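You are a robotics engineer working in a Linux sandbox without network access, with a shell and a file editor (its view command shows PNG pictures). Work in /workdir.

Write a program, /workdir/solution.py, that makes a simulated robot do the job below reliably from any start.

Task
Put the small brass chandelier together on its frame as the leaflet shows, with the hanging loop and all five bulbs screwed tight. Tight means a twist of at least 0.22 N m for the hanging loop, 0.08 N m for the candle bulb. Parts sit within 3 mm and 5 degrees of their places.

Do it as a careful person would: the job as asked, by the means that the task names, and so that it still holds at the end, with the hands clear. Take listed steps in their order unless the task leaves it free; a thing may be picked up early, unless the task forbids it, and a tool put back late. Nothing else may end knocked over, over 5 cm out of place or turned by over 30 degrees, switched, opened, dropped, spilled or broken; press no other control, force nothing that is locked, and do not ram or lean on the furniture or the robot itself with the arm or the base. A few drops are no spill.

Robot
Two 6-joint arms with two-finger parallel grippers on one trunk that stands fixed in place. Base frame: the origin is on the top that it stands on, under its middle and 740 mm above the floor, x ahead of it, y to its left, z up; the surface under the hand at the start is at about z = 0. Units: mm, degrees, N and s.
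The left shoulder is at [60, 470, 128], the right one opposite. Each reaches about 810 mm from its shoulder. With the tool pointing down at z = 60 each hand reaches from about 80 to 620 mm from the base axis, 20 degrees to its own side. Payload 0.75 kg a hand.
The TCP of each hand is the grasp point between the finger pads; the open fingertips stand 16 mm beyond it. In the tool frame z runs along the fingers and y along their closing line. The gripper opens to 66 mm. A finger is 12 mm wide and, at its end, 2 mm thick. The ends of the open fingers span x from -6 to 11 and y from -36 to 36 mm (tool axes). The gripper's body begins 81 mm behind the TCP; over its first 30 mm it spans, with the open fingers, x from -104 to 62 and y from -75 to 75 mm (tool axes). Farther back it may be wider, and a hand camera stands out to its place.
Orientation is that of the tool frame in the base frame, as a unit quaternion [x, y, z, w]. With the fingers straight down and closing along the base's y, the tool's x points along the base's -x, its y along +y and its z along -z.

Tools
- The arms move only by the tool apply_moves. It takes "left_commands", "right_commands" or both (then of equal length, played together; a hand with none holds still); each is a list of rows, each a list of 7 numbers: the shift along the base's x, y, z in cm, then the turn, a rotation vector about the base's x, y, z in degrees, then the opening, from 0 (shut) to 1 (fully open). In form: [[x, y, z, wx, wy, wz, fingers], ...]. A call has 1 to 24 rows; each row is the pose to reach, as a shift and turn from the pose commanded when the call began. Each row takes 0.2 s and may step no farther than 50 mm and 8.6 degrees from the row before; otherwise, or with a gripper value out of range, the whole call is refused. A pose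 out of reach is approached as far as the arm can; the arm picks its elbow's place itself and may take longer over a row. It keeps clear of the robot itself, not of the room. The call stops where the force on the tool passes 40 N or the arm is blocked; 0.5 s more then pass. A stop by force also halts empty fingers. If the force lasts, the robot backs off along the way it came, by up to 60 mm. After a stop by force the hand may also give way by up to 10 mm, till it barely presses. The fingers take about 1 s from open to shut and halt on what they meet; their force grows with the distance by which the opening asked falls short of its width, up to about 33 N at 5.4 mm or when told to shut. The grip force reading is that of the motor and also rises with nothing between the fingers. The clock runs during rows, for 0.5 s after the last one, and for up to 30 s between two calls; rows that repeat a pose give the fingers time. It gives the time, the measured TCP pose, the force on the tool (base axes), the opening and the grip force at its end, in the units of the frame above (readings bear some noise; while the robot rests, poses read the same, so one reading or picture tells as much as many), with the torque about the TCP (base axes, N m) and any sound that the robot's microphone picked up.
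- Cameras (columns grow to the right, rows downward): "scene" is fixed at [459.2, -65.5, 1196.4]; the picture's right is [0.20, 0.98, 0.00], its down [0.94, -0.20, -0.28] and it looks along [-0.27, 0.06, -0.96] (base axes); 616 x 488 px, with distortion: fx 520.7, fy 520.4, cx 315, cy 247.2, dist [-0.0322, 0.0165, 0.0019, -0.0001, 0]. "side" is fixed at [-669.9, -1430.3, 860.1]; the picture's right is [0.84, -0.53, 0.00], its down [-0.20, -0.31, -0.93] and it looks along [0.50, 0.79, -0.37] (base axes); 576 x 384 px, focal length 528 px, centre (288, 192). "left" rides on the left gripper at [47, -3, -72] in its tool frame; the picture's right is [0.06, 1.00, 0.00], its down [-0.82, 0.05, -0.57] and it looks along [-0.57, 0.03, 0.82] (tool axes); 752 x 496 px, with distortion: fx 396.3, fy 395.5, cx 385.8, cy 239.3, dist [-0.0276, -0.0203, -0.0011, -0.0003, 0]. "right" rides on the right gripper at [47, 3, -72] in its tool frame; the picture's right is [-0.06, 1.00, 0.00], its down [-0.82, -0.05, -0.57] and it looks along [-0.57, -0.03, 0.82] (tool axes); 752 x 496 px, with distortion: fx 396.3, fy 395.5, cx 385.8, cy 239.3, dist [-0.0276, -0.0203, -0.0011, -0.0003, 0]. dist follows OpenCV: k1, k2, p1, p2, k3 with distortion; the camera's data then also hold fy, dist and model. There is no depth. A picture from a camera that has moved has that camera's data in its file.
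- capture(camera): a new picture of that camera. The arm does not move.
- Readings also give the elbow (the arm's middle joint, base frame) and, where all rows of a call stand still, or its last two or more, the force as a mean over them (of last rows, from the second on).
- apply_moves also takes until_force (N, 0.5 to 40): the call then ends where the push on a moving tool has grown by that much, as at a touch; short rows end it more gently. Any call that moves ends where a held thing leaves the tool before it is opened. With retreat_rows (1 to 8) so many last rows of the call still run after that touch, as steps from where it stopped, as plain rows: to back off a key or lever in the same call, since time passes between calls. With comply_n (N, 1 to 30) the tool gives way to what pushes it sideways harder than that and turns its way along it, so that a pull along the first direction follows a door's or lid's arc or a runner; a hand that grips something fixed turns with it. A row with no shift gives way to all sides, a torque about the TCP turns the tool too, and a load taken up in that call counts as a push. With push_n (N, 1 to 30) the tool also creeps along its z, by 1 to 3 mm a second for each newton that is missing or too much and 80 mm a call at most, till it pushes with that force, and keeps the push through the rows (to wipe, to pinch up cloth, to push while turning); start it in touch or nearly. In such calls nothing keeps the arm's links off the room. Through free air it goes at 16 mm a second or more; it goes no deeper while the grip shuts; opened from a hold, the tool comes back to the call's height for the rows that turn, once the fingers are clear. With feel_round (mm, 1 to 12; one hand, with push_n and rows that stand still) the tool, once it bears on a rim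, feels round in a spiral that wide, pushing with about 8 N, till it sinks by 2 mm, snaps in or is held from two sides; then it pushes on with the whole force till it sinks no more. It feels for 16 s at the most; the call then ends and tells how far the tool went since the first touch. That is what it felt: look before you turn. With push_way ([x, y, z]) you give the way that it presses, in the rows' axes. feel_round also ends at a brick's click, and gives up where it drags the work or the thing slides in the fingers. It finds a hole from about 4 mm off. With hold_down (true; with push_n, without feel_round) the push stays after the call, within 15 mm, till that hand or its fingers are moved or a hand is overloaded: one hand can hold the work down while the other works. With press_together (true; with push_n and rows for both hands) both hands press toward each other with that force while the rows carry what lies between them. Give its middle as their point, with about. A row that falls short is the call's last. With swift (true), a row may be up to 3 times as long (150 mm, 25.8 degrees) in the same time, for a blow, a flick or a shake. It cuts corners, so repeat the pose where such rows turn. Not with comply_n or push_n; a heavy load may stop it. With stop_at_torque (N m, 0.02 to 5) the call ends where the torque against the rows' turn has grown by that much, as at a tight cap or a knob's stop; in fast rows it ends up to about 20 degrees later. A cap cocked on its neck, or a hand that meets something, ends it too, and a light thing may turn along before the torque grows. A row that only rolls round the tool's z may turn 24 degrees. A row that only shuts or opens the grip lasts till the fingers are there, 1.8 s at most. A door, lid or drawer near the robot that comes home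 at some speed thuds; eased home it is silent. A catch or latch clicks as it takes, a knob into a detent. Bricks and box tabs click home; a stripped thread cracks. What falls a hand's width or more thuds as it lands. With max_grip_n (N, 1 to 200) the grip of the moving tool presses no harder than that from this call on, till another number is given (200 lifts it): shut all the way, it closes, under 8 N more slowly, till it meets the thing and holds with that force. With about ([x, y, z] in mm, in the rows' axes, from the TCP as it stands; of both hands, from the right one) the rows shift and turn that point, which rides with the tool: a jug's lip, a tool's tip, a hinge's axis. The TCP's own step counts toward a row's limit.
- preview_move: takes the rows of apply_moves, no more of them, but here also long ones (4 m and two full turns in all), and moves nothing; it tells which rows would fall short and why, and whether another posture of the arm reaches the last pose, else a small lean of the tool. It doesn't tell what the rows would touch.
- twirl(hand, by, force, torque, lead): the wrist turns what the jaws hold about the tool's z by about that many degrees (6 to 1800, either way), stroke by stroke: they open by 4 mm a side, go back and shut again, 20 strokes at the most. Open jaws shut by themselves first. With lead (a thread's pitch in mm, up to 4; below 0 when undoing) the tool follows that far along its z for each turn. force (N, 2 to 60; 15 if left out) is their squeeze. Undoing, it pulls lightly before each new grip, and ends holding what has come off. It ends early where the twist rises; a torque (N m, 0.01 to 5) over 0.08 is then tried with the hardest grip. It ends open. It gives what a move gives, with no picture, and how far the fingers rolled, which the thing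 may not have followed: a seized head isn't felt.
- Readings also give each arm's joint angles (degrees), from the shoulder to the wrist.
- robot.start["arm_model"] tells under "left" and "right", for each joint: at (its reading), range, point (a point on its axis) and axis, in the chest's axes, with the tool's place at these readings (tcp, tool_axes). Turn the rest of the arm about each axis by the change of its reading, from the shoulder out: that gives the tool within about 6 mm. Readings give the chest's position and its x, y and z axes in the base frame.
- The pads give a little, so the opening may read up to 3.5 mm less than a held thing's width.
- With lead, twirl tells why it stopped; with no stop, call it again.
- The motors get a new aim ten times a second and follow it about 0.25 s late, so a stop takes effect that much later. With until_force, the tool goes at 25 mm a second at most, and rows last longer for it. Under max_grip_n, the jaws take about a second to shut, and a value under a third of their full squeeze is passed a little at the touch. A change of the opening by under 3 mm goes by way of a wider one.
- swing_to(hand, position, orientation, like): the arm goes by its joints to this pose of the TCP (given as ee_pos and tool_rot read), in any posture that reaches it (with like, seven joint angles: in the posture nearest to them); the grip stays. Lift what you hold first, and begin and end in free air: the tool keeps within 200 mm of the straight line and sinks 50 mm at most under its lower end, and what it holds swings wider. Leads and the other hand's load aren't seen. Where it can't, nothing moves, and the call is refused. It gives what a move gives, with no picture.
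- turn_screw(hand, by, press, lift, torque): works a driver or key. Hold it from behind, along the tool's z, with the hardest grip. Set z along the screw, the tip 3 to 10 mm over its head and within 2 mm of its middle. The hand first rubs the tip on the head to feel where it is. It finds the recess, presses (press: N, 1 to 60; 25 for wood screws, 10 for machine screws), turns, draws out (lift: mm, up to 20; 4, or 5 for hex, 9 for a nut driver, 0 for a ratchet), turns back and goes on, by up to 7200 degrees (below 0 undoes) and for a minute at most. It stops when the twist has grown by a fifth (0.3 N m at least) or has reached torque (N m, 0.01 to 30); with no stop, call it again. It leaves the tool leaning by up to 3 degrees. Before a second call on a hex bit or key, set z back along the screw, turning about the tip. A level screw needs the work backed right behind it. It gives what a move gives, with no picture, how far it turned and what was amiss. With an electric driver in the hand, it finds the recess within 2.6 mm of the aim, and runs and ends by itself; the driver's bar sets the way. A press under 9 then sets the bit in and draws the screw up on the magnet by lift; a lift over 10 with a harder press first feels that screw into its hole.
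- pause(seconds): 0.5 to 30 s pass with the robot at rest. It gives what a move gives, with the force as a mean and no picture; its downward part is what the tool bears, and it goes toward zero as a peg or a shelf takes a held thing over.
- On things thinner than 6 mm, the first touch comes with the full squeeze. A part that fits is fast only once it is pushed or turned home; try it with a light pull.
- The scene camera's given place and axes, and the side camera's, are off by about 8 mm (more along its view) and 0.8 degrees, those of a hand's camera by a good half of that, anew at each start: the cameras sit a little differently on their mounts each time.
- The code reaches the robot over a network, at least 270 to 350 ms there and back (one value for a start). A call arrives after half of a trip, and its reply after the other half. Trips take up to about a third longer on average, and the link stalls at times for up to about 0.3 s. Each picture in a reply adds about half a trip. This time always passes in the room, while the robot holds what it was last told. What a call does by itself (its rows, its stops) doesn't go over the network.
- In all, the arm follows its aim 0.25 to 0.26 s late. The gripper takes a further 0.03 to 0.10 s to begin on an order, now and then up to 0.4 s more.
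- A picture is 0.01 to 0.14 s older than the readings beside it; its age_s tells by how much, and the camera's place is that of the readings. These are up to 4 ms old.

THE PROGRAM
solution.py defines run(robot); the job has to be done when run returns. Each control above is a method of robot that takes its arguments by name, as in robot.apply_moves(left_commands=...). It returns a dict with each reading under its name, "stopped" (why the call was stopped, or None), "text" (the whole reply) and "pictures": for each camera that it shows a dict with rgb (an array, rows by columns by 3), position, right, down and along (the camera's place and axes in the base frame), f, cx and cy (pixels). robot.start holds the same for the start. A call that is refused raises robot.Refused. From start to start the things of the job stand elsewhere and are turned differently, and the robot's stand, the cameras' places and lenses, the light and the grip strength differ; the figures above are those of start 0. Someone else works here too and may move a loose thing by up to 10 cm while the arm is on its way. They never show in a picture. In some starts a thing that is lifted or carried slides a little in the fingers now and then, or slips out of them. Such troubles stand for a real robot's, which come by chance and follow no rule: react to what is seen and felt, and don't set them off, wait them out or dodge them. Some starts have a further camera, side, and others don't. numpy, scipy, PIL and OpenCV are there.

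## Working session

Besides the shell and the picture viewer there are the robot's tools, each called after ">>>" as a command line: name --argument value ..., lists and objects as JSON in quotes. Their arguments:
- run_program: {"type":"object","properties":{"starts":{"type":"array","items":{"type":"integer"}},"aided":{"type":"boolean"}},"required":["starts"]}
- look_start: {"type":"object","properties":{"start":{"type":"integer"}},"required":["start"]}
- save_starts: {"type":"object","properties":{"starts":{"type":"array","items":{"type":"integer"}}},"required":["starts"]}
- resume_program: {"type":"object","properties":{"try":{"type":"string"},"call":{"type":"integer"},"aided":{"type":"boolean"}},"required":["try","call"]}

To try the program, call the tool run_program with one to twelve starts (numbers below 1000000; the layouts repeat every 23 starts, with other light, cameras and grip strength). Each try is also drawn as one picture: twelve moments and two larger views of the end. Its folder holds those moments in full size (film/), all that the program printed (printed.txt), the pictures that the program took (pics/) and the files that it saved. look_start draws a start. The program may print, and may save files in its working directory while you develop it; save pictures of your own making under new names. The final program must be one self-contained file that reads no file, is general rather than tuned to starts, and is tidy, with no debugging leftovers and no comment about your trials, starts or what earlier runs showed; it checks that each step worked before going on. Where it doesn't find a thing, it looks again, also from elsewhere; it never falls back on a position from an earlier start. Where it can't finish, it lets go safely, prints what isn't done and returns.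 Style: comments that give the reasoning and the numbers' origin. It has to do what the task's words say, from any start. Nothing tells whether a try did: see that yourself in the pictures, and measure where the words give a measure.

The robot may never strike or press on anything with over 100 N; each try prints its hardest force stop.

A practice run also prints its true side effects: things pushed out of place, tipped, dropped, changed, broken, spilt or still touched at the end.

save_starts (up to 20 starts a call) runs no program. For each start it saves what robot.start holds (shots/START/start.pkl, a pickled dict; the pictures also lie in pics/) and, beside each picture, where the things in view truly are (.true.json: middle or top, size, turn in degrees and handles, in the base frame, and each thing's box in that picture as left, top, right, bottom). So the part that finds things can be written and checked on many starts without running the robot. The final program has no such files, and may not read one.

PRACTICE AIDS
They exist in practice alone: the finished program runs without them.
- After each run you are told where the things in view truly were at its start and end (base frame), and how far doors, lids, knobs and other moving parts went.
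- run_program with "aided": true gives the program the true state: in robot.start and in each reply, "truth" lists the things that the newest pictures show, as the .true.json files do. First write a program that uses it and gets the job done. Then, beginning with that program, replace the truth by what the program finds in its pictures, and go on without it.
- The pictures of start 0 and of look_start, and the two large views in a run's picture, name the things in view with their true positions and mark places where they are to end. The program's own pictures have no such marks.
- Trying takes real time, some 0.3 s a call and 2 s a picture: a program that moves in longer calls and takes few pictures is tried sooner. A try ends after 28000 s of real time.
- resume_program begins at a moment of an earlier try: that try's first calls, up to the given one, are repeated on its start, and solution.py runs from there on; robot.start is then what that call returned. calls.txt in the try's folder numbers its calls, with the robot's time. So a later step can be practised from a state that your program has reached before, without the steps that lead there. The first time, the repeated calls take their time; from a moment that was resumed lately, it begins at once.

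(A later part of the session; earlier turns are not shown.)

```bash
cd /workdir; cat src/30_shapes.py src/40_vision.py
```

```text
# ------------------------------------------------------------------ shapes
# A shape is a list of pieces. Each piece gives its outline as seen from an eye (points, their
# tangents and outward normals), tells which points it hides, and has a skin of points for
# keeping the arms clear of it.

def along(path, step):
    """Points about step apart on a polyline, with its direction there."""
    path = np.asarray(path, float)
    run = np.r_[0, np.cumsum(np.linalg.norm(np.diff(path, axis=0), axis=1))]
    count = max(1, round(run[-1] / step))
    s = (np.arange(count) + 0.5) * run[-1] / count
    leg = np.searchsorted(run, s) - 1
    way = unit(path[leg + 1] - path[leg])
    return path[leg] + way * (s - run[leg])[:, None], way


def round_about(rz, phi):
    return np.c_[rz[:, 0] * np.cos(phi), rz[:, 0] * np.sin(phi), rz[:, 1]]


class Lathe:
    """A turned piece. Its profile (radius, height) runs from the bottom round the outside to the
    top; rims are the corners of the profile that show as an edge even inside the outline."""

    def __init__(self, profile, rims=(), at=(0, 0, 0)):
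        self.at = np.array(at, float)
        self.profile = p = np.array(profile, float)
        self.wall, self.slope = along(p, 1.0)
        way = unit(np.diff(p, axis=0))
        self.normals = np.c_[way[:, 1], -way[:, 0]]
        bulging = [i for i in range(1, len(p) - 1) if way[i] @ self.normals[i - 1] < 0 or i in rims]
        self.corner, self.phi = np.vstack([[(i, a) for a in np.arange(0, 2 * np.pi, 1 / p[i, 0])] for i in bulging]).T
        self.corner = self.corner.astype(int)
        self.rim = np.isin(self.corner, rims)
        rings = [(r, z, a) for r, z in along(p, 3.0)[0] for a in np.arange(0, 2 * np.pi, 3 / max(r, 1))]
        self.skin = round_about(np.array(rings), np.array(rings)[:, 2]) + self.at

    def outline(self, eye):
        x, y, height = eye - self.at
        far, side = np.hypot(x, y), np.arctan2(y, x)
        # On the wall: the two lines where the line of sight grazes it.
        normal = np.c_[self.slope[:, 1], -self.slope[:, 0]]
        cos = (normal * (self.wall - [0, height])).sum(1) / np.maximum(normal[:, 0] * far, 1e-9)
        k = np.flatnonzero(abs(cos) < 1)
        phi = side + np.r_[np.arccos(cos[k]), -np.arccos(cos[k])]
        k = np.r_[k, k]
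        wall = [round_about(v[k], phi) for v in (self.wall, self.slope, normal)]
        # On a corner: where one of its two faces is turned to the eye, or on a rim both.
        at, below, above = self.profile[self.corner], self.normals[self.corner - 1], self.normals[self.corner]
        sight = np.c_[far * np.cos(self.phi), np.full(len(at), height)] - at
        faces = ((below * sight).sum(1) > 0).astype(int) + ((above * sight).sum(1) > 0)
        k = (faces == 1) | (self.rim & (faces == 2))
        phi = side + self.phi[k]
        ring = [round_about(at[k], phi), np.c_[-np.sin(phi), np.cos(phi), 0 * phi],
                round_about(unit(below + above)[k], phi)]
        out = np.concatenate([np.stack(wall, 1), np.stack(ring, 1)])
        out[:, 0] += self.at
        return out

    def hides(self, points, eye):
        r, z = self.profile[:self.profile[:, 1].argmax() + 1].T
        z = np.maximum.accumulate(z) + 1e-6 * np.arange(len(z))
        p, way = points - self.at, unit(eye - points) + 1e-9
        # Only the stretch of each ray inside the piece's bounding cylinder is sampled.
        a, b = (way[:, :2] ** 2).sum(1), (p * way)[:, :2].sum(1)
        root = np.sqrt(np.maximum(b * b - a * ((p[:, :2] ** 2).sum(1) - r.max() ** 2), 0))
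        ends = np.sort((z[[0, -1]] - p[:, 2:]) / way[:, 2:])
        first = np.max([(-b - root) / a, ends[:, 0], 0 * a + 0.5], 0)
        last = np.min([(-b + root) / a, ends[:, 1], np.linalg.norm(eye - points, axis=1)], 0)
        hidden = last > first
        t = np.linspace(first[hidden], last[hidden], 22)[1:-1]
        x, y, height = np.moveaxis(p[hidden] + t[..., None] * way[hidden], -1, 0)
        hidden[hidden] = (np.hypot(x, y) < np.interp(height, z, r)).any(0)
        return hidden


class Tube:
    """A bent rod."""

    def __init__(self, path, radius):
        self.radius = radius
        self.core, self.way = along(path, 1.0)
        self.beads = self.core[::max(2, int(radius))]
        self.skin = (self.beads[:, None] + radius * np.r_[np.eye(3), -np.eye(3)]).reshape(-1, 3)

    def outline(self, eye):
        normal = unit(np.cross(self.way, self.core - eye))
        return np.concatenate([np.stack([self.core + self.radius * n, self.way, n], 1) for n in (normal, -normal)])

    def hides(self, points, eye):
        sight, beads = points - eye, self.beads - eye
        depth = unit(sight) @ beads.T
        miss = (beads ** 2).sum(1) - depth ** 2
        return ((miss < (0.9 * self.radius) ** 2) & (depth < np.linalg.norm(sight, axis=1)[:, None])).any(1)


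class Block:
    """A convex solid, of which the edges along the given paths of corners show."""

    def __init__(self, corners, *paths):
        corners = np.array(corners, float)
        hull = ConvexHull(corners)
        self.planes = hull.equations
        self.core, self.way = np.concatenate([along(corners[list(path)], 1.0) for path in paths], axis=1)
        self.out = unit(self.core - corners.mean(0))
        self.skin = np.vstack([along([p, q], 5.0)[0] for a, b, c in corners[hull.simplices]
                               for p, q in np.linspace([a, a + 0.1], [b, c], int(np.linalg.norm([b - a, c - a]) / 6))])

    def outline(self, eye):
        return np.stack([self.core, self.way, self.out], 1)

    def hides(self, points, eye):
        start, end = (v @ self.planes[:, :3].T + self.planes[:, 3] for v in (points, eye))
        cut = start / (start - end + 1e-9)
        return np.where(start > end, cut, 0).max(1).clip(0) < np.where(start < end, cut, 1).min(1).clip(None, 1)


class Shape:
    def __init__(self, *pieces):
        self.pieces = pieces
        self.skin = np.vstack([piece.skin for piece in pieces])
        self.middle = (self.skin.min(0) + self.skin.max(0)) / 2
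        self.size = np.linalg.norm(self.skin - self.middle, axis=1).max()

    def hides(self, T, points, eye):
        """Which points, given in the outer frame, the shape at T hides from the eye."""
        points, eye = put(inv(T), points), put(inv(T), eye[None])[0]
        near = np.linalg.norm(np.cross(unit(points - eye), self.middle - eye), axis=1) < self.size + 2
        if near.any():
            near[near] = np.any([piece.hides(points[near], eye) for piece in self.pieces], 0)
        return near


# All sizes below were measured by fitting these outlines to pictures from many sides.
# The origin of each shape is the middle of its foot.
SOCKET_CIRCLE, SOCKET_TOP, CUP_TOP, STEM_TOP, HUB_TOP = 148.0, 149.7, 91.6, 200.5, 86.4
SOCKETS = [spin(2, 180 - 72 * k) @ pose([SOCKET_CIRCLE, 0, 0]) for k in range(5)]
BRANCH = [(30.5, 0, 75.7), (42.5, 0, 91.6), (52.3, 0, 94.8), (69.1, 0, 95.7), (74, 0, 88.2), (89.2, 0, 39.6),
          (105.5, 0, 27.3), (120.1, 0, 25.8), (137, 0, 35.1), (145.7, 0, 51.1), (148.9, 0, 76)]
FRAME = Shape(
    Lathe([(0, 0), (44.2, 0), (44.2, 3.8), (0, 3.8)]),
    Lathe([(0, 14.8), (14.7, 18.9), (27.2, 29.2), (33.4, 40.4), (30.5, 51.9), (22.2, 58), (0, 58)]),
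    Lathe([(0, 66.4), (30.7, 66.4), (30.7, 80.5), (21.5, 85.1), (0, HUB_TOP)]),
    Lathe([(0, HUB_TOP), (4.9, HUB_TOP), (4.9, 198.2), (3.9, STEM_TOP), (0, STEM_TOP)]),
    *[piece for S in SOCKETS for piece in (
        Tube(put(S @ pose([-SOCKET_CIRCLE, 0, 0]), np.array(BRANCH)), 3.8),
        Lathe([(0, 75.7), (10.7, 75.7), (31.6, 80.1), (31.6, 80.6), (0, 80.6)], at=S[:3, 3]),
        Lathe([(0, 80.4), (6, 80.4), (10.8, 86), (14.1, 90.6), (0, 90.6)], rims=[3], at=S[:3, 3]),
        Lathe([(0, CUP_TOP), (9, CUP_TOP), (9, 147.8), (6.5, SOCKET_TOP), (0, SOCKET_TOP)], at=S[:3, 3]))])
RING = np.array([(16.5 * np.cos(a), 0, 34.5 + 16.5 * np.sin(a)) for a in np.linspace(0, 2 * np.pi, 41)])
SHAPES = {
    "column": Shape(Lathe([(0, 0), (20.6, 0), (20.6, 0.3), (14.8, 3.1), (13.1, 7.6), (15.4, 12.1), (21.3, 19),
                           (22.5, 27.7), (20, 35.2), (12.9, 52.7), (10.1, 64.2), (9.6, 72.2), (11, 77.3),
                           (13, 79.5), (5, 79.5), (5, 70), (0, 70)], rims=[13, 14])),
    "crown": Shape(Lathe([(0, 0), (14.5, 0), (12.7, 2.8), (12.7, 7.4), (18.9, 10.8), (25.2, 13.2), (25.6, 17.6),
                          (21.3, 19.8), (11.5, 21.6), (4.8, 21.8), (4.8, 12), (0, 12)], rims=[9])),
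    "loop": Shape(Lathe([(0, 0), (12.6, 0), (11.6, 5.5), (8.4, 13.3), (6, 16.5), (0, 17.6)]), Tube(RING, 3.2)),
    "sleeve": Shape(Lathe([(0, 0), (12, 0), (12, 57), (9.8, 57), (9.8, 45), (0, 45)], rims=[2, 3])),
    "bulb": Shape(Lathe([(0, 0), (2.5, 0), (6, 3.5), (6, 13), (9.2, 13), (13.4, 25), (16.6, 34), (17.3, 47),
                         (15.6, 57), (11, 71), (4.8, 83.5), (3, 88), (0, 88)])),
    # An A3 sheet that leans back on a stand, and the board in which the bulbs stand.
    "leaflet": Shape(Block([(-210, -96, 2), (210, -96, 2), (210, 38, 265), (-210, 38, 265), (-210, 96, 0),
                            (210, 96, 0)], (0, 1, 2, 3, 0))),
    "holder": Shape(Block([(x, y, z) for z in (0, 22) for x, y in ((-90, -57.5), (90, -57.5), (90, 57.5), (-90, 57.5))],
                          (0, 1, 2, 3, 0), (4, 5, 6, 7, 4))),
}


# ------------------------------------------------------------------ vision
# Things are found and measured by laying their outlines over the edges in a picture. That needs
# no fixed colours or brightness, which differ from camera to camera.

# Corners of one finger (tool axes; y counts outward from its pad).
FINGER = np.array([(x, y, z) for z, xs, ys in ((17, (-3, 8), (0, 3)), (-30, (-23, 20), (3, 18)),
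                                               (-52, (-33, 28), (4, 27)), (-66, (-26, 22), (4, 27)))
                   for x in xs for y in ys], float)


def camera_pose(shot):
    """The camera's pose as the robot gives it."""
    axes = np.array([shot["right"], shot["down"], shot["along"]], float).T
    return pose(shot["position"], Rotation.from_matrix(axes).as_rotvec(degrees=True))


def sample(image, pixels):
    at = pixels.astype(np.float32)
    return cv2.remap(image, at[..., 0], at[..., 1], cv2.INTER_LINEAR)


class Picture:
    def __init__(self, shot):
        self.given = self.T = camera_pose(shot)
        self.focal = np.array([shot["f"], shot.get("fy") or shot["f"]])
        self.centre = np.array([shot["cx"], shot["cy"]])
        self.dist = np.zeros(5) if shot.get("dist") is None else np.array(shot["dist"], float)
        # The root evens out grain and contrast between light and shade. Colour differences are
        # weighted up, as they mark the edge of a thing better than its shading does.
        r, g, b = np.moveaxis(cv2.GaussianBlur(16 * np.sqrt(shot["rgb"] + np.float32(4)), (0, 0), 0.7), -1, 0)
        self.tones = np.dstack([(r + g + b) / 3, 2.5 * (r - g), 1.5 * (g - b)])
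        self.free = np.pad(np.ones(np.array(r.shape) - 8, np.float32), 4)
        self.grains = {}

    def bare(self):
        """The same without its pixels."""
        out = copy.copy(self)
        out.tones = out.free = out.grains = None
        return out

    @property
    def eye(self):
        return self.T[:3, 3]

    def project(self, points):
        T = self.T.astype(points.dtype)
        x, y, depth = (T[:3, :3].T @ (points.reshape(-1, 3) - T[:3, 3]).T).reshape(3, *points.shape[:-1])
        # The lens model folds back far outside the picture, so points out there are pinned.
        x, y = np.clip([x, y] / np.maximum(depth, 1e-3), -1.2, 1.2)
        k1, k2, p1, p2, k3, fx, fy, cx, cy = map(float, [*self.dist, *self.focal, *self.centre])
        r2 = x * x + y * y
        scale = 1 + r2 * (k1 + r2 * (k2 + r2 * k3)) + 2 * (p1 * y + p2 * x)
        return np.stack([(x * scale + p2 * r2) * fx + cx, (y * scale + p1 * r2) * fy + cy], -1)

    def blank(self, points, margin):
        """Leaves out the part of the picture that a convex thing with these corners covers."""
        p = (points - self.eye) @ self.T[:3, :3]
        hull = cv2.convexHull((p[:, :2] / np.maximum(p[:, 2:], 2) * self.focal + self.centre).astype(np.int32))
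        cv2.fillPoly(self.free, [hull], 0)
        cv2.polylines(self.free, [hull], True, 0, 2 * margin)

    def grain(self, blur):
        """Edge direction at each pixel as (cos, sin) of twice its angle, near length 1 on a clear edge."""
        if blur not in self.grains:
            smooth = cv2.GaussianBlur(self.tones, (0, 0), 0.8)
            gx, gy = cv2.Sobel(smooth, -1, 1, 0) / 8, cv2.Sobel(smooth, -1, 0, 1) / 8
            field = np.dstack([(gx * gx - gy * gy).sum(2), 2 * (gx * gy).sum(2)])
            field *= (self.free / (np.linalg.norm(field, axis=2) + 16))[..., None]
            self.grains[blur] = cv2.GaussianBlur(field, (0, 0), blur)
        return self.grains[blur]

    def outline(self, shape, T, others=(), spacing=5):
        """Points of the shape's outline that nothing hides, about spacing pixels apart, and their tangents."""
        eye = put(inv(T), self.eye[None])[0]
        stride = max(1, round(spacing * np.linalg.norm(eye - shape.middle) / self.focal[0]))
        lines = np.concatenate([piece.outline(eye)[stride // 2::stride] for piece in shape.pieces]) @ T[:3, :3].T
        lines[:, 0] += T[:3, 3]
        for other, U in [(shape, T), *others]:
            lines = lines[~other.hides(U, lines[:, 0] + 0.4 * lines[:, 2], self.eye)]
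        return lines[:, 0], lines[:, 1]

    def crossing(self, points, tangents):
        """Pixels of outline points, and the direction across the outline there."""
        pixels = self.project(points)
        way = unit(self.project(points + 0.2 * tangents) - pixels)
        return pixels, way[..., ::-1] * [1, -1]

    def edges(self, pixels, across, reach):
        """How far across from each pixel the likeliest edge lies, and how strong it is."""
        s = np.arange(-reach - 1, reach + 1.1, 0.5)
        line = pixels[:, None] + s[:, None] * across[:, None]
        tones = sum(sample(self.tones, line + side * across[:, None, ::-1] * [1, -1]) for side in (-1.2, 0, 1.2)) / 3
        change = np.linalg.norm(tones[:, 2:] - tones[:, :-2], axis=2) * (sample(self.free, line)[:, 1:-1] > 0.9)
        a, b, c, s = change[:, :-2], change[:, 1:-1], change[:, 2:], s[2:-2]
        peaks = b * ((b >= a) & (b > c))
        best = np.arange(len(b)), (peaks * np.exp(-(s / reach) ** 2)).argmax(1)
        between_samples = 0.25 * (a - c)[best] / np.minimum((a - 2 * b + c)[best], -1e-6)
        return s[best[1]] + np.clip(between_samples, -0.5, 0.5), peaks[best]


def match(picture, shape, T, tries, blur, others=()):
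    """How well the edges follow the shape at each of the poses tries (all near T), and how much
    of its outline is in view there; both are 1 at the most."""
    points, tangents = picture.outline(shape, T, others, spacing=max(3, 2 * blur))
    if len(points) < 5:
        return np.zeros((2, len(tries)))
    few = slice(0, None, len(points) // 150 + 1)
    x, y = picture.crossing(points[few], tangents[few])[1].T
    pixels = picture.project(put(tries.astype(np.float32), put(inv(T), points[few]).astype(np.float32)))
    grain = sample(picture.grain(blur), pixels).reshape(len(tries), -1)
    return grain @ np.c_[x * x - y * y, 2 * x * y].ravel() / len(x), sample(picture.free, pixels).mean(1)


class Fit:
    """Moves a shape from the pose T till its outline lies on the edges in all the pictures.

    spread: how far (3 shifts, 3 turns; in the axes of pivot and about it) it may lie from guess.
    reaches: how many pixels to either side each round looks for an edge."""

    def __init__(self, pictures, shape, T, pivot, spread, reaches, others=(), guess=None):
        guess = T if guess is None else guess
        step = between(np.eye(4), inv(pivot) @ T @ inv(guess) @ pivot)
        for reach in reaches:
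            self.T = pivot @ pose(step[:3], step[3:]) @ inv(pivot) @ guess
            self.sureness = np.diag(1 / np.square(spread, dtype=float))
            pull = -self.sureness @ step
            self.seen = self.hits = 0
            for picture in pictures:
                points, tangents = picture.outline(shape, self.T, others)
                if len(points) == 0:
                    continue
                free = sample(picture.free, picture.project(points)[None])[0] > 0.9
                if not free.any():
                    continue
                points = points[free]
                pixels, across = picture.crossing(points, tangents[free])
                off, strength = picture.edges(pixels, across, reach)
                shift = np.stack([((picture.project(points + 0.1 * axis) - pixels) * across).sum(1) * 10
                                  for axis in pivot[:3, :3].T], 1)
                slope = np.c_[shift, np.radians(np.cross(put(inv(pivot), points) - step[:3], shift))]
                # Faint edges count little, and so do those that disagree with the rest. Neighbouring
                # points err together, so each is trusted to 2 pixels only.
                weight = np.clip((strength - 2) / 8, 0, 1) / (1 + (off / max(0.7, reach / 4)) ** 2) ** 2 / 4
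                self.sureness += slope.T @ (slope * weight[:, None])
                pull += slope.T @ (weight * off)
                self.seen += len(points)
                self.hits += int(((abs(off) < 1.2) & (strength > 3)).sum())
            step = step + np.linalg.solve(self.sureness, pull)
        self.T = pivot @ pose(step[:3], step[3:]) @ inv(pivot) @ guess
        self.share = self.hits / max(self.seen, 1)


def grid(*axes):
    return np.stack(np.meshgrid(*axes, indexing="ij"), -1).reshape(-1, len(axes))


def span(half, step):
    return np.arange(-round(half / step), round(half / step) + 1) * step


def poses(steps):
    """Poses from rows of a shift and a rotation vector."""
    T = np.tile(np.eye(4), (len(steps), 1, 1))
    T[:, :3, :3], T[:, :3, 3] = Rotation.from_rotvec(steps[:, 3:], degrees=True).as_matrix(), steps[:, :3]
    return T
```

```bash
cd /workdir; cat src/50_arm.py src/60_plan.py
```

```text
# -------------------------------------------------------------------- arms

# Friction lets each joint trail its aim by about this much (degrees). The aim is set that far ahead.
PLAY = np.array([0.06, 0.42, 0.3, 0.1, 0.2, 0.05])
FULL_WIDTH = 66.0
# How far each error of an arm may be from zero: foot shift and lean, joint zeros, camera shift and turn.
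ERROR_SPREAD = np.array([5, 5, 5, 0.4, 0.4, 0.7, 0.7, 0.7, 2, 2, 3, 4.5, 4.5, 4.5, 0.45, 0.45, 0.45])


class Arm:
    """One arm. Its readings are off by up to a centimetre and some degrees, but in a fixed way;
    error holds what is known of that, and all poses here are the true ones."""

    def __init__(self, robot, hand):
        self.robot, self.hand = robot, hand
        self.error = NO_ERROR
        self.lead = np.zeros(6)
        self.opening = 1.0
        self.held = None
        self.take(robot.start)
        self.mount = inv(self.reading) @ camera_pose(robot.start["pictures"][hand])
        self.view = self.develop(robot.start["pictures"][hand])  # tells what the open fingers leave free

    def take(self, reply):
        self.reply = reply
        self.q, self.reading = read_joints(self.hand, reply), read_pose(self.hand, reply)
        self.width = reply[self.hand + "_grip_width"]
        self.force = np.array(reply.get(self.hand + "_mean force", reply[self.hand + "_wrist_force"]))
        self.moment = np.array(reply[self.hand + "_moment"])

    def true(self, q, error):
        """Turns a pose as read at the joint angles q into the true one."""
        return forward(self.hand, q, error) @ inv(forward(self.hand, q))

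    @property
    def tool(self):
        return self.true(self.q, self.error) @ self.reading

    def lens(self, error):
        """The camera's true pose in the tool frame."""
        return moved(self.mount, error[11:])

    def joints_for(self, T):
        return inverse(self.hand, T, self.error)

    def send(self, steps, **options):
        """One call of apply_moves; steps are shifts (mm) and turns from the present aim."""
        rows = [[*map(float, step[:3] / 10), *map(float, step[3:]), float(self.opening)] for step in np.array(steps)]
        self.take(self.robot.apply_moves(**{self.hand + "_commands": rows}, **options))
        return self.reply["stopped"]

    def follow(self, path, speed=40, **options):
        """Goes along a path of joint angles, at most speed mm and 8 degrees a row. Returns why it stopped, or None."""
        here = inverse(self.hand, self.reading)
        here = here if abs(here - self.q).max() < 0.3 else self.q  # the pose is read more finely than the joints
        aims, lead = [here + self.lead], self.lead
        for a, b in zip([here, *path], path):
            lead = lead + (PLAY * np.sign(b - a) - lead) * np.clip(abs(b - a) / 0.2 - 0.3, 0, 1)
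            aims += list(np.linspace(aims[-1], b + lead, int(abs(b + lead - aims[-1]).max() / 0.1) + 2)[1:])
        self.lead = lead
        aims = forward(self.hand, np.array(aims))
        cost = np.maximum(np.linalg.norm(np.diff(aims[:, :3, 3], axis=0), axis=1) / speed,
                          np.linalg.norm(np.diff(aims[:, :3, :3], axis=0), axis=(1, 2)) / (2 ** 0.5 * np.radians(8)))
        cost = np.r_[0, np.cumsum(cost)]
        rows = [aims[0], *aims[np.searchsorted(cost, np.linspace(0, cost[-1], int(cost[-1]) + 2)[1:-1])], aims[-1]]
        for first in range(0, len(rows) - 1, 24):
            stopped = self.send([between(rows[first], T) for T in rows[first + 1:first + 25]], **options)
            if stopped:
                return stopped

    def straight(self, goal, start=None):
        """Joint path on which the tool goes straight to the pose goal."""
        start = self.tool if start is None else start
        step = between(start, goal)
        count = int(max(np.linalg.norm(step[:3]) / 10, np.linalg.norm(step[3:]) / 3)) + 1
        return self.joints_for(np.array([moved(start, step * k / count) for k in range(1, count + 1)]))

    def settle(self, goal, within=0.7, point=np.zeros(3), tries=5):
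        """Corrects in free air till a point that rides with the tool is that near its goal."""
        for _ in range(tries):
            off = np.linalg.norm(put(goal, point[None]) - put(self.tool, point[None]))
            if off < within and np.linalg.norm(between(self.tool, goal)[3:]) < max(0.8, within):
                return
            self.follow([self.joints_for(goal)])

    def grip(self, width, force=200):
        """Sets the fingers to a width; 0 shuts them, with at most the given force."""
        self.opening = min(1.0, width / FULL_WIDTH)
        self.send([np.zeros(6)], max_grip_n=force)

    def picture(self):
        shot = self.robot.capture(camera=self.hand)["pictures"][self.hand]
        return self.develop(shot)

    def develop(self, shot):
        """A picture of the hand's camera, with its true pose and without the fingers."""
        picture = Picture(shot)
        picture.arm, picture.q, picture.reading = self, self.q, picture.given @ inv(self.mount)
        picture.T = self.camera(picture, self.error)
        for side in (-1, 1):
            corners = (FINGER + [0, self.width / 2, 0]) * [1, side, 1]
            picture.blank(put(picture.T @ inv(self.lens(self.error)), corners), 4)
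        return picture

    def camera(self, picture, error):
        return self.true(picture.q, error) @ picture.reading @ self.lens(error)


# ---------------------------------------------------------------- planning
# The arm is a set of balls (x, y, z, radius), the room a cloud of points on all surfaces.

def row(start, end, count, radius):
    return np.c_[np.linspace(start, end, count), np.full(count, radius)]


# One finger (y outward from its pad) tapers from 10 x 2 mm at its end to 60 x 22 mm at its root.
FINGER_BALLS = np.vstack([row([x0, y, z], [x1, y, z], n, r) for z, x0, x1, y, n, r in (
    (14, -1, 6, 1.5, 3, 2), (8, -3, 7, 2.5, 3, 3), (0, -5, 7, 4, 3, 4), (-10, -9, 9, 6, 3, 5.5),
    (-22, -13, 10, 9, 3, 7.5), (-36, -17, 13, 12, 3, 10), (-52, -22, 17, 15, 3, 12), (-68, -14, 10, 15, 2, 13))])
BODY_BALLS = np.vstack([
    row([-18, -62, -94], [-18, 62, -94], 6, 21), row([14, -62, -94], [14, 62, -94], 6, 21),  # the fingers' rail
    row([-90, -15, -116], [-90, 15, -116], 2, 27), row([-62, -15, -122], [-62, 15, -122], 2, 27),  # bracket
    row([-5, 0, -125], [0, 0, -200], 4, 38), [[50, 0, -80, 15], [36, 0, -95, 15]]])  # motors, camera
FOREARM_BALLS = row([0, 0, -300], [0, 0, -35], 8, 38)
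UPPER_ARM_BALLS = row([-60, 0, -230], [-45, 0, 0], 7, 38)
# The robot's own fixed parts: the foot of an arm, and the mast, which leans away from the work.
ARM_FOOT = Lathe([(0, 0), (105, 0), (105, 8), (70, 10), (70, 80), (55, 85), (55, 165), (0, 165)])
MAST = Lathe([(0, 0), (54, 0), (54, 50), (42, 55), (35, 120), (10, 200), (10, 600), (0, 600)])


def reachable(q):
    return ((q > JOINT_LOW) & (q < JOINT_HIGH)).all(-1)


def arm_balls(arm, q, width):
    """Middles and radii of the balls of hand, forearm and upper arm, at joint angles q (n, 6)."""
    T = links(arm.hand, q, arm.error)
    finger = FINGER_BALLS + [0, width / 2, 0, 0]
    hand = np.vstack([finger, finger * [1, -1, 1, 1], BODY_BALLS])
    return [(put(U, balls[:, :3]), balls[:, 3]) for U, balls in ((T[5], hand), (T[2], FOREARM_BALLS),
                                                                 (T[1], UPPER_ARM_BALLS))]


class Room:
    """What an arm has to keep clear of. floor: the height below which anything may be."""

    def __init__(self, arm, other, clouds, floor=0.0):
        self.arm, self.floor = arm, floor
        shell = unit(grid(*[(-1, 0, 1)] * 3))
        for middles, radii in arm_balls(other, other.q[None], other.width):
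            clouds = [*clouds, (middles[0, :, None] + (radii[:, None, None] + 15) * shell).reshape(-1, 3)]
        feet = [ARM_FOOT.skin[::4] + SHOULDER[hand] * [1, 1, 0] for hand in HANDS]
        self.tree = cKDTree(np.vstack([*clouds, *feet, MAST.skin[::3]]), compact_nodes=False)

    def gap(self, middles, radii, limit):
        """Least gap between the room and each set of balls, up to limit."""
        gaps = np.minimum(middles[..., 2] - radii - self.floor, limit).min(1)
        for k in (radii < 14, radii >= 14):
            if k.any():
                far = self.tree.query(middles[:, k], distance_upper_bound=limit + radii[k].max())[0]
                gaps = np.minimum(gaps, (far - radii[k]).min(1))
        return gaps

    def clearance(self, q, width, load=None, limit=25):
        """Least gap at each of the joint angles q (n, 6), -99 out of reach. load: points that ride with the tool."""
        gaps = np.full(len(q), -99.0)
        ok = reachable(q)
        if ok.any():
            hand, forearm, upper = arm_balls(self.arm, q[ok], width)
            found = [self.gap(*hand, limit), self.gap(*forearm, limit)]
            # The hand against its own upper arm, and its bracket against its own forearm. The arm
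            # knows itself well, so a fifth of the usual gap will do.
            for some, other, spare in ((slice(0, None, 3), upper, 0), (slice(-10, -6), forearm, 22)):
                apart = np.linalg.norm(hand[0][:, some, None] - other[0][:, None], axis=-1)
                found.append(5 * ((apart - hand[1][some, None] - other[1]).min((1, 2)) + spare))
            if load is not None:
                points = put(forward(self.arm.hand, q[ok], self.arm.error), load)
                found.append(self.gap(points, np.full(len(load), 2.0), limit))
            gaps[ok] = np.min(found, 0)
        return gaps

    def route(self, goal, width, load, rng, margin=20):
        """A joint path from where the arm is to the joint angles goal, by the shortest free chain of
        waypoints that are strewn above both ends and toward the shoulder."""
        arm = self.arm
        ends = np.array([np.clip(arm.q, JOINT_LOW + 0.1, JOINT_HIGH - 0.1), goal])
        end_gaps = self.clearance(ends, width, load, margin + 2)
        end_places = forward(arm.hand, ends, arm.error)

        def free(a, b, margin):
            q = np.linspace(a, b, int(abs(b - a).max() / 1.5) + 2)
            places = forward(arm.hand, q, arm.error)[:, None, :3, 3]
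            # Near its ends the path may be as tight as the ends are.
            need = (end_gaps - 2 + 0.2 * np.linalg.norm(places - end_places[:, :3, 3], axis=2)).min(1)
            return (self.clearance(q, width, load, margin) >= np.minimum(need, margin)).all()

        if free(*ends, margin):
            return [goal]
        for count, wide, margin in ((60, 1, margin), (150, 2, margin), (250, 2, margin / 2)):
            T = end_places[rng.integers(2, size=count)]
            steps = rng.normal(size=(count, 6)) * rng.random((count, 1)) * [60, 60, 0, 4, 4, 30] * wide
            steps[:, :2] += (SHOULDER[arm.hand] - T[:, :3, 3])[:, :2] * 0.6 * rng.random((count, 1)) ** 2
            steps[:, 2] = rng.uniform(0, 260, count)
            q = arm.joints_for(np.array([moved(U, step) for U, step in zip(T, steps)]))
            q = np.clip(q, JOINT_LOW + 1, JOINT_HIGH - 1)
            nodes = np.vstack([ends, q[self.clearance(q, width, load, margin) >= min(margin, end_gaps.min())]])
            cost = np.linalg.norm((nodes[:, None] - nodes) * [2, 2, 2, 1, 1, 0.5], axis=2) + 10
            tried = set()
            for _ in range(4 * count):
                before = dijkstra(cost, indices=1, return_predecessors=True)[1]
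                if before[0] < 0:
                    break
                chain = [0]
                while chain[-1] != 1:
                    chain.append(before[chain[-1]])
                for i, j in zip(chain, chain[1:]):
                    if (i, j) not in tried and not free(nodes[i], nodes[j], margin):
                        cost[i, j] = cost[j, i] = 0
                        break
                    tried.add((i, j))
                else:
                    return list(nodes[chain[1:]])
        raise Trouble(f"the {arm.hand} arm finds no free way")


def hand_pose(yaw, pitch):
    """The tool pointing down, then tipped forward by pitch toward the compass direction yaw.
    Its camera is then behind and under it."""
    return spin(2, yaw) @ spin(1, 180 - np.asarray(pitch))
```

```bash
cd /workdir; cat src/70_site.py; cat w/xlib.py w/x2.py w/mk.py w/dev.py
```

```text
# ------------------------------------------------------------ the workplace

class Thing:
    def __init__(self, kind, T):
        self.kind, self.shape, self.T = kind, SHAPES[kind], T
        self.in_hand = None


class Site:
    """What is known of the workplace, and the ways of looking at it and moving about in it."""

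    def __init__(self, robot):
        self.robot = robot
        self.rng = np.random.default_rng(0)
        self.left, self.right = self.arms = [Arm(robot, hand) for hand in HANDS]
        self.frame = self.first_frame = None
        self.frame_fixed = False
        self.sightings = []
        self.things = []
        self.unseen = np.zeros((0, 3))
        self.floor = 110.0  # till the table has been looked over: the tallest part on it and a little

    # -- moving

    def room(self, arm, without=()):
        clouds = [put(thing.T, thing.shape.skin) for thing in self.things
                  if thing is not arm.held and thing not in without]
        other = self.right if arm is self.left else self.left
        return Room(arm, other, [put(self.frame, FRAME.skin), self.unseen, *clouds], self.floor)

    def load(self, arm):
        return None if arm.held is None else put(arm.held.in_hand, arm.held.shape.skin[::12])

    def margin(self, arm):
        """The gap kept in free moves; wide while the arm's errors are little known."""
        return 20 if sum(picture.arm is arm for picture, _, _ in self.sightings) > 2 else 35

    def travel(self, arm, q):
        """Takes the arm through free air to the joint angles q."""
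        for _ in range(3):
            stopped = arm.follow(self.room(arm).route(q, arm.width, self.load(arm), self.rng, self.margin(arm)))
            if stopped:
                raise Trouble(f"the {arm.hand} arm was stopped: {stopped}")
            if np.linalg.norm(arm.tool[:3, 3] - forward(arm.hand, q, arm.error)[:3, 3]) < 12:
                return
        raise Trouble(f"the {arm.hand} arm does not get where it should")

    # -- finding the frame, and the arms' errors by it

    def find_frame(self, picture):
        """Tries the frame at every place within the arms' reach; it looks the same every 72 degrees."""
        best = (0.0, None)
        tile = poses(grid(span(48, 4), span(48, 4), [0], [0], [0], [0]))
        for x, y, yaw in grid([200, 300, 400, 500], span(100, 100), span(32, 8)):
            T = pose([x, y, 0], [0, 0, yaw])
            score = match(picture, FRAME, T, tile @ T, 1.2)[0]
            best = max(best, (score.max(), tile[score.argmax()] @ T), key=lambda pair: pair[0])
        if best[1] is None:
            return None
        fit = Fit([picture], FRAME, best[1], best[1], [10, 10, 0.1, 0.1, 0.1, 5], (4, 3, 3, 2))
        return fit.T if fit.share > 0.4 else None

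    def find_leaflet(self, pictures):
        """Tries the leaflet all over the table, turned more or less to the robot."""
        shape, found = SHAPES["leaflet"], []
        tile = poses(grid(span(100, 10), span(100, 10), [0], [0], [0], [0]))
        for x, y, yaw in grid([350, 550], span(400, 200), span(50, 2.5) - 90):
            T = pose([x, y, 0], [0, 0, yaw])
            score = sum(match(picture, shape, T, tile @ T, 3.5)[0] for picture in pictures)
            found.append((score.max(), tile[score.argmax()] @ T))
        fits = [Fit(pictures, shape, T, T, [20, 20, 0.1, 0.1, 0.1, 4], (8, 6, 4))
                for _, T in sorted(found, key=lambda pair: -pair[0])[:1]]
        print(np.sort([f[0] for f in found])[::-1][:40:8], fits[0].share)
        return fits[0].T

    def blockers(self, but=None):
        for arm in self.arms:
            if arm.held:
                arm.held.T = arm.tool @ arm.held.in_hand
        return [(thing.shape, thing.T) for thing in self.things if thing is not but]

    def sight_frame(self, picture):
        """Measures the frame in a hand's picture and learns the arm's errors from that."""
        arm, T = picture.arm, self.frame
        known = sum(other.arm is arm for other, _, _ in self.sightings)
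        others = self.blockers()
        if known < 5:
            # The camera may still be turned by some degrees from where it is thought to be.
            doubt = 7 if known == 0 else 4
            steps = grid([0], [0], span(12, 12), span(doubt, 0.6), span(doubt, 0.6), span(doubt, 2.3))
            tries = picture.T @ poses(steps) @ inv(picture.T) @ T
            T = tries[match(picture, FRAME, T, tries, 2.5, others)[0].argmax()]
        reaches = (10, 8, 6, 5, 4, 3, 3) if known < 5 else (6, 4, 3, 3)
        fit = Fit([picture], FRAME, T, picture.T, [15, 15, 15, 5, 5, 5], reaches, others, guess=self.frame)
        if fit.hits < 120 or fit.share < 0.6:
            return False
        self.sightings.append((picture.bare(), inv(picture.T) @ fit.T, np.linalg.cholesky(fit.sureness).T))
        self.calibrate(arm)
        picture.T = arm.camera(picture, arm.error)
        return True

    def calibrate(self, arm):
        """The errors of the arm, and at first the frame's place, that best explain all sightings of the frame."""
        arms = [arm] if self.frame_fixed else self.arms

        def frame(x):
            return self.frame if self.frame_fixed else moved(self.first_frame, np.r_[x[-3:-1], 0, 0, 0, x[-1]])

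        def misfit(x):
            errors = dict(zip(arms, x[:-3].reshape(-1, len(NO_ERROR))))
            out = [x / np.r_[np.tile(ERROR_SPREAD, len(arms)), 15, 15, 2]]
            for picture, seen, weight in self.sightings:
                if picture.arm in errors:
                    off = weight @ between(np.eye(4), inv(picture.arm.camera(picture, errors[picture.arm])) @ frame(x) @ inv(seen))
                    out.append(off / (1 + off @ off / 25) ** 0.25)  # a wrong sighting must not spoil the rest
            return np.concatenate(out)

        x = np.r_[np.concatenate([one.error for one in arms]), between(self.first_frame, self.frame)[[0, 1, 5]]]
        x = least_squares(misfit, x, method="lm", max_nfev=8 * len(x)).x
        self.frame = frame(x)
        for one, error in zip(arms, x[:-3].reshape(-1, len(NO_ERROR))):
            one.error = error

    # -- looking

    def look(self, arm):
        picture = arm.picture()
        picture.sighted = self.sight_frame(picture)
        return picture

    def outlooks(self, arm, points, count=1500):
        """Free poses of the arm: their joint angles, the camera's place, and which points it sees from there."""
        rng = self.rng
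        T = hand_pose(rng.uniform(-180, 180, count), rng.uniform(-35, 35, count)) @ spin(0, rng.uniform(-20, 20, count))
        lens = arm.lens(arm.error)
        aim = points[rng.integers(len(points), size=count)] + rng.normal(size=(count, 3)) * [40, 40, 0]
        T[:, :3, 3] = aim - (T @ lens)[:, :3, 2] * rng.uniform(170, 450, (count, 1)) - (T @ lens)[:, :3, 3]
        q = arm.joints_for(T)
        keep = (self.room(arm).clearance(q, arm.width, self.load(arm), 45) > self.margin(arm)) & (abs(T[:, 0, 3] - 330) < 230)
        cameras = T[keep] @ lens
        view = arm.view
        seen = sample(view.free, view.project(put(view.T @ inv(cameras), points))) > 0.9
        return q[keep], cameras[:, :3, 3], seen

    def learn_arm(self, arm, count=5):
        """Looks at the frame from postures that differ as much as they can."""
        points = put(self.frame, FRAME.skin[::200])
        q, _, seen = self.outlooks(arm, points, 4000)
        q = q[seen.mean(1) > min(0.7, np.quantile(seen.mean(1), 0.8))]
        used, pictures = [arm.q], []
        for _ in range(2 * count):
            apart = np.linalg.norm((q[:, None] - used) * [1.5, 1.5, 1.5, 1, 1, 0.5], axis=2)
            used.append(q[(apart.min(1) - 0.4 * apart[:, -1]).argmax()])
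            self.travel(arm, used[-1])
            pictures.append(self.look(arm))
            if sum(picture.sighted for picture in pictures) == count:
                return pictures
        raise Trouble(f"the {arm.hand} camera does not see the frame")


import pickle
np.set_printoptions(precision=1,suppress=True,linewidth=220)
NAMES={'brass column':'column','brass crown':'crown','candle sleeve':'sleeve','candle bulb':'bulb','hanging loop':'loop','leaflet':'leaflet','bulb holder':'holder'}
PAD=np.array([1,0,6.])
GRASP={'column':(28,45),'crown':(15.5,51),'sleeve':(40,24),'bulb':(44,35),'loop':(34.5,7)}
LOG=[]
def run(robot):
    try: xrun(robot)
    finally: pickle.dump(LOG,open('log.pkl','wb'))
class Spy:
    """counts calls, keeps the newest truth"""
    def __init__(s,robot): s.r=robot; s.start=robot.start; s.Refused=robot.Refused; s.n=0; s.log=LOG; s.truth=robot.start.get('truth')
    def __getattr__(s,name):
        def f(**kw):
            s.n+=1; r=getattr(s.r,name)(**kw)
            s.log.append(dict(n=s.n,name=name,kw=kw,r={k:v for k,v in r.items() if k!='pictures'}))
            if r.get('truth'): s.truth=r['truth']
            if r.get('stopped'): print('  STOP',s.n,r['stopped'])
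            for l in r['text'].split('\n'):
                if not l.startswith(('time','left_','right_','chest','left joints','right joints')) and name!='capture': print('  TEXT',s.n,l[:300])
            return r
        return f
def true_things(T):
    return [Thing(NAMES[t['name']],pose([*t['centre'][:2],t['foot_top_z'][0]],[0,0,t['yaw']])) for t in T]
def setup(robot,T,fx=300):
    s=Site(Spy(robot)); s.frame=s.first_frame=pose([fx,10,0]); s.frame_fixed=True; s.things=true_things(T); s.floor=0
    return s
def calib(s):
    s.floor=110
    for a in s.arms: s.sight_frame(a.view)
    for a in s.arms: park(s,a)
    for a in s.arms:
        P=s.learn_arm(a,6); print(a.hand,[p.sighted for p in P],a.error.round(2).tolist()); park(s,a)
    s.floor=0
def park(s,a):
    sg=1 if a.hand=='left' else -1
    s.travel(a,a.joints_for(pose([200,sg*330,330])@hand_pose(-sg*45,25)))
def dump(s,name):
    pickle.dump(dict(err=[a.error for a in s.arms],things=[(t.kind,t.T,t.in_hand) for t in s.things],n=s.robot.n),open(name+'.pkl','wb')); print('MARK',name,s.robot.n)
def tilt(T): return np.degrees(np.r_[T[0,2],T[1,2]])
def tr(s,thing):
    c=put(thing.T,np.array([[0,0,thing.shape.middle[2]]]))[0]; L=[t for t in s.robot.truth or [] if NAMES[t['name']]==thing.kind]
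    if L:
        t=min(L,key=lambda t:np.linalg.norm(t['centre']-c)); print('   est',c,tilt(thing.T),'truth',t['centre'],t['tilt'],t['yaw'],t['foot_top_z'])
def xpick(s,a,thing,pitch,force=200,height=None,yaws=None,width=None):
    h,w=GRASP[thing.kind]; h=height or h; w=width or w; op=min(66,w+24); room=s.room(a,[thing]); best=[]
    for yaw in (np.arange(-180,180,10) if yaws is None else yaws):
        G=pose(thing.T[:3,3]+[0,0,h])@hand_pose(yaw,pitch)@pose(-PAD); pre=pose([0,0,15])@G@pose([0,0,-55]); up=pose([0,0,50])@G
        q=a.joints_for(np.array([G,pre,up])); c=room.clearance(q,op).min(); best.append((min(c,8)-.03*abs((yaw-heading(a,G)+180)%360-180),c,yaw,G,pre,up))
    _,c,yaw,G,pre,up=max(best,key=lambda b:b[0]); print('pick',thing.kind,'yaw',yaw,'gap',c)
    s.travel(a,a.joints_for(pre)); a.grip(op); p=a.picture()
    f=Fit([p],thing.shape,thing.T,thing.T,[3,3,.3,.2,.2,5],(12,8,6,4,3,3),s.blockers(thing)); print(' refit',between(thing.T,f.T),f.seen,f.share)
    G=pose(f.T[:3,3]-thing.T[:3,3])@G; thing.T=f.T
    a.follow(a.straight(G),speed=15); a.settle(G,1.0,PAD); print(' at',between(G,a.tool))
    a.grip(0,force); a.take(s.robot.pause(seconds=.5)); print(' width',a.width,a.reply[a.hand+'_grasp_force'],a.force)
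    thing.in_hand=inv(a.tool)@thing.T; a.held=thing
    a.follow(a.straight(pose([0,0,50])@a.tool),speed=15); a.take(s.robot.pause(seconds=1)); print(' lifted',a.width,a.force)
    inhand(s,a)
def inhand(s,a,p=None):
    p=p or a.picture(); t=a.held; tool=p.T@inv(a.lens(a.error)); T0=tool@t.in_hand; pv=tool@pose(PAD)
    st=grid(span(3,1.5),span(1.5,1.5),span(4,2),span(4,4),span(12,3),[0]); tries=pv@poses(st)@inv(pv)@T0
    sc=match(p,t.shape,T0,tries,2.5)[0]; T=tries[sc.argmax()]
    f=Fit([p],t.shape,T,pv,[3,1.5,3,3,6,3],(10,8,6,4,3,3),guess=T0)
    print(' inhand',s.robot.n,between(np.eye(4),inv(pv)@f.T@inv(T0)@pv),f.seen,round(f.share,2),'sd',np.sqrt(np.diag(inv(f.sureness))))
    t.in_hand=inv(tool)@f.T; t.T=f.T; tr(s,t)
def over(a,T,yaw):
    """tool pose that puts the held thing upright at T with the hand heading yaw"""
    H=inv(a.held.in_hand); k=H[:3,2]-H[:3,0]*.3
    return pose(T[:3,3])@spin(2,yaw-np.degrees(np.arctan2(k[1],k[0])))@H
def heading(a,T): d=T[:3,3]-SHOULDER[a.hand]; return np.degrees(np.arctan2(d[1],d[0]))
def foot(a): return a.tool@a.held.in_hand
def say(a,T,tag=''):
    F=foot(a); print('  ',tag,a.robot.n,'foot',F[:3,3]-T[:3,3],'tilt',tilt(F),'F',a.force,'M',(a.moment*100).round(0),'w',a.width)
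def hover(s,a,T,yaw=None,up=12):
    yaw=heading(a,T) if yaw is None else yaw
    s.travel(a,a.joints_for(over(a,pose([0,0,up+15])@T,yaw))); p=s.look(a); print(' sighted',p.sighted); inhand(s,a,p)
    G=over(a,pose([0,0,up])@T,yaw); a.follow(a.straight(G),speed=10); a.settle(G,.6,a.held.in_hand[:3,3]); say(a,T,'hover'); return yaw
def watch(s,b,T,dist=170,yaw=None):
    """the other hand looks at T from the side"""
    yaw=heading(b,T) if yaw is None else yaw; room=s.room(b)
    for d in (dist,dist+40,dist+80,dist+140):
      for pitch in (30,20,10):
        H=hand_pose(yaw,pitch); C=H@b.lens(b.error); way=unit(C[:3,2]-.3*C[:3,1]); G=pose(T[:3,3]-d*way-C[:3,3])@H
        if room.clearance(b.joints_for(G)[None],66)[0]>20: s.travel(b,b.joints_for(G)); return
    print('no watch pose')
def lower(s,a,T,yaw,zs,fmax=7):
    f0=a.force[2]
    for z in zs:
        a.follow([a.joints_for(over(a,pose([0,0,z])@T,yaw))],speed=8); say(a,T,f'z{z}')
        if a.force[2]-f0>fmax or foot(a)[2,3]-T[2,3]-z>3: return False
    return True
def leave(s,a,T):
    t=a.held; a.grip(min(66,a.width+20)); t.T=T; a.held=None; a.follow(a.straight(pose([0,0,25])@a.tool@pose([0,0,-50])),speed=15); a.grip(66); a.picture(); tr(s,t)
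def xrun(robot):
    s=setup(robot,TRUTH); calib(s); dump(s,'calib')
    L,R=s.arms; get=lambda k:[t for t in s.things if t.kind==k]
    stem=s.frame@pose([0,0,STEM_TOP])
    t=get('column')[0]; xpick(s,L,t,45); watch(s,R,stem,230); yaw=hover(s,L,stem); R.picture(); dump(s,'colhover')
    ok=lower(s,L,stem,yaw,[8,5,2,0,-2,-4,-7,-10,-20,-40,-60,-80,-100,-108,-112,-114,-116,-118]); R.picture()
    if foot(L)[2,3]>100: return
    leave(s,L,s.frame@pose([0,0,HUB_TOP]))
    t=get('crown')[0]; xpick(s,L,t,35); yaw=hover(s,L,stem); R.picture(); dump(s,'crownhover')
    ok=lower(s,L,stem,yaw,[8,5,2,0,-2,-4,-7,-10,-20,-28,-32,-34,-36,-38]); R.picture()
    if foot(L)[2,3]>175: return
    leave(s,L,s.frame@pose([0,0,HUB_TOP+79.5])); R.picture(); dump(s,'crownon')
import sys,glob,json
sys.path.insert(0,'/workdir/w')
src=''.join(open(f).read() for f in sorted(glob.glob('/workdir/src/[0-7]*.py')))
T={}
for f in glob.glob(f'/workdir/shots/{int(sys.argv[2])%23}/pics/*.true.json'):
    for x in json.load(open(f))['things']: x.pop('box',0); T[(x['name'],tuple(x['centre']))]=x
open('/workdir/solution.py','w').write(src+open('/workdir/w/xlib.py').read()+f'TRUTH={list(T.values())!r}\n'+open(sys.argv[1]).read())
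import pickle,sys,json,glob,os,time; sys.path.insert(0,'/workdir/w')
from mont import mont
for _f in sorted(glob.glob('/workdir/src/[0-8]*.py')): exec(compile(open(_f).read(),_f,'exec'))
np.set_printoptions(precision=2,suppress=True,linewidth=220)
def shot(f):
    d=json.load(open(f+'.json')); d['rgb']=cv2.imread(f+'.png')[...,::-1].copy(); return d
def draw(pic,rgb,items,s=1,gamma=.7,others=()):
    im=(255*(rgb[...,::-1]/255)**gamma).astype(np.uint8); im[pic.free<.5]=(im[pic.free<.5]*[1,.8,.8]+[50,0,0]).clip(0,255)
    im=cv2.resize(im,None,fx=s,fy=s,interpolation=cv2.INTER_CUBIC)
    for shape,T in items:
        X,t=pic.outline(shape,T,others,4)
        if not len(X): continue
        u,n=pic.crossing(X,t); k=(abs(u-300).max(1)<500); u=u[k]; n=n[k]
        if not len(u): continue
        d,st=pic.edges(u,n,3)
        for p,dd,ss in zip(u,d,st): cv2.circle(im,tuple(np.round(((p+.5)*s-.5)*16).astype(int)),14,(0,255,0) if abs(dd)<1.2 and ss>3 else (0,0,255),-1,cv2.LINE_AA,4)
    return im
def truth(start):
    T={}
    for f in glob.glob(f'/workdir/shots/{start%23}/pics/*.true.json'):
        for x in json.load(open(f))['things']: T[(x['name'],tuple(x['centre']))]=x
    return list(T.values())
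NAMES={'brass column':'column','brass crown':'crown','candle sleeve':'sleeve','candle bulb':'bulb','hanging loop':'loop'}
```

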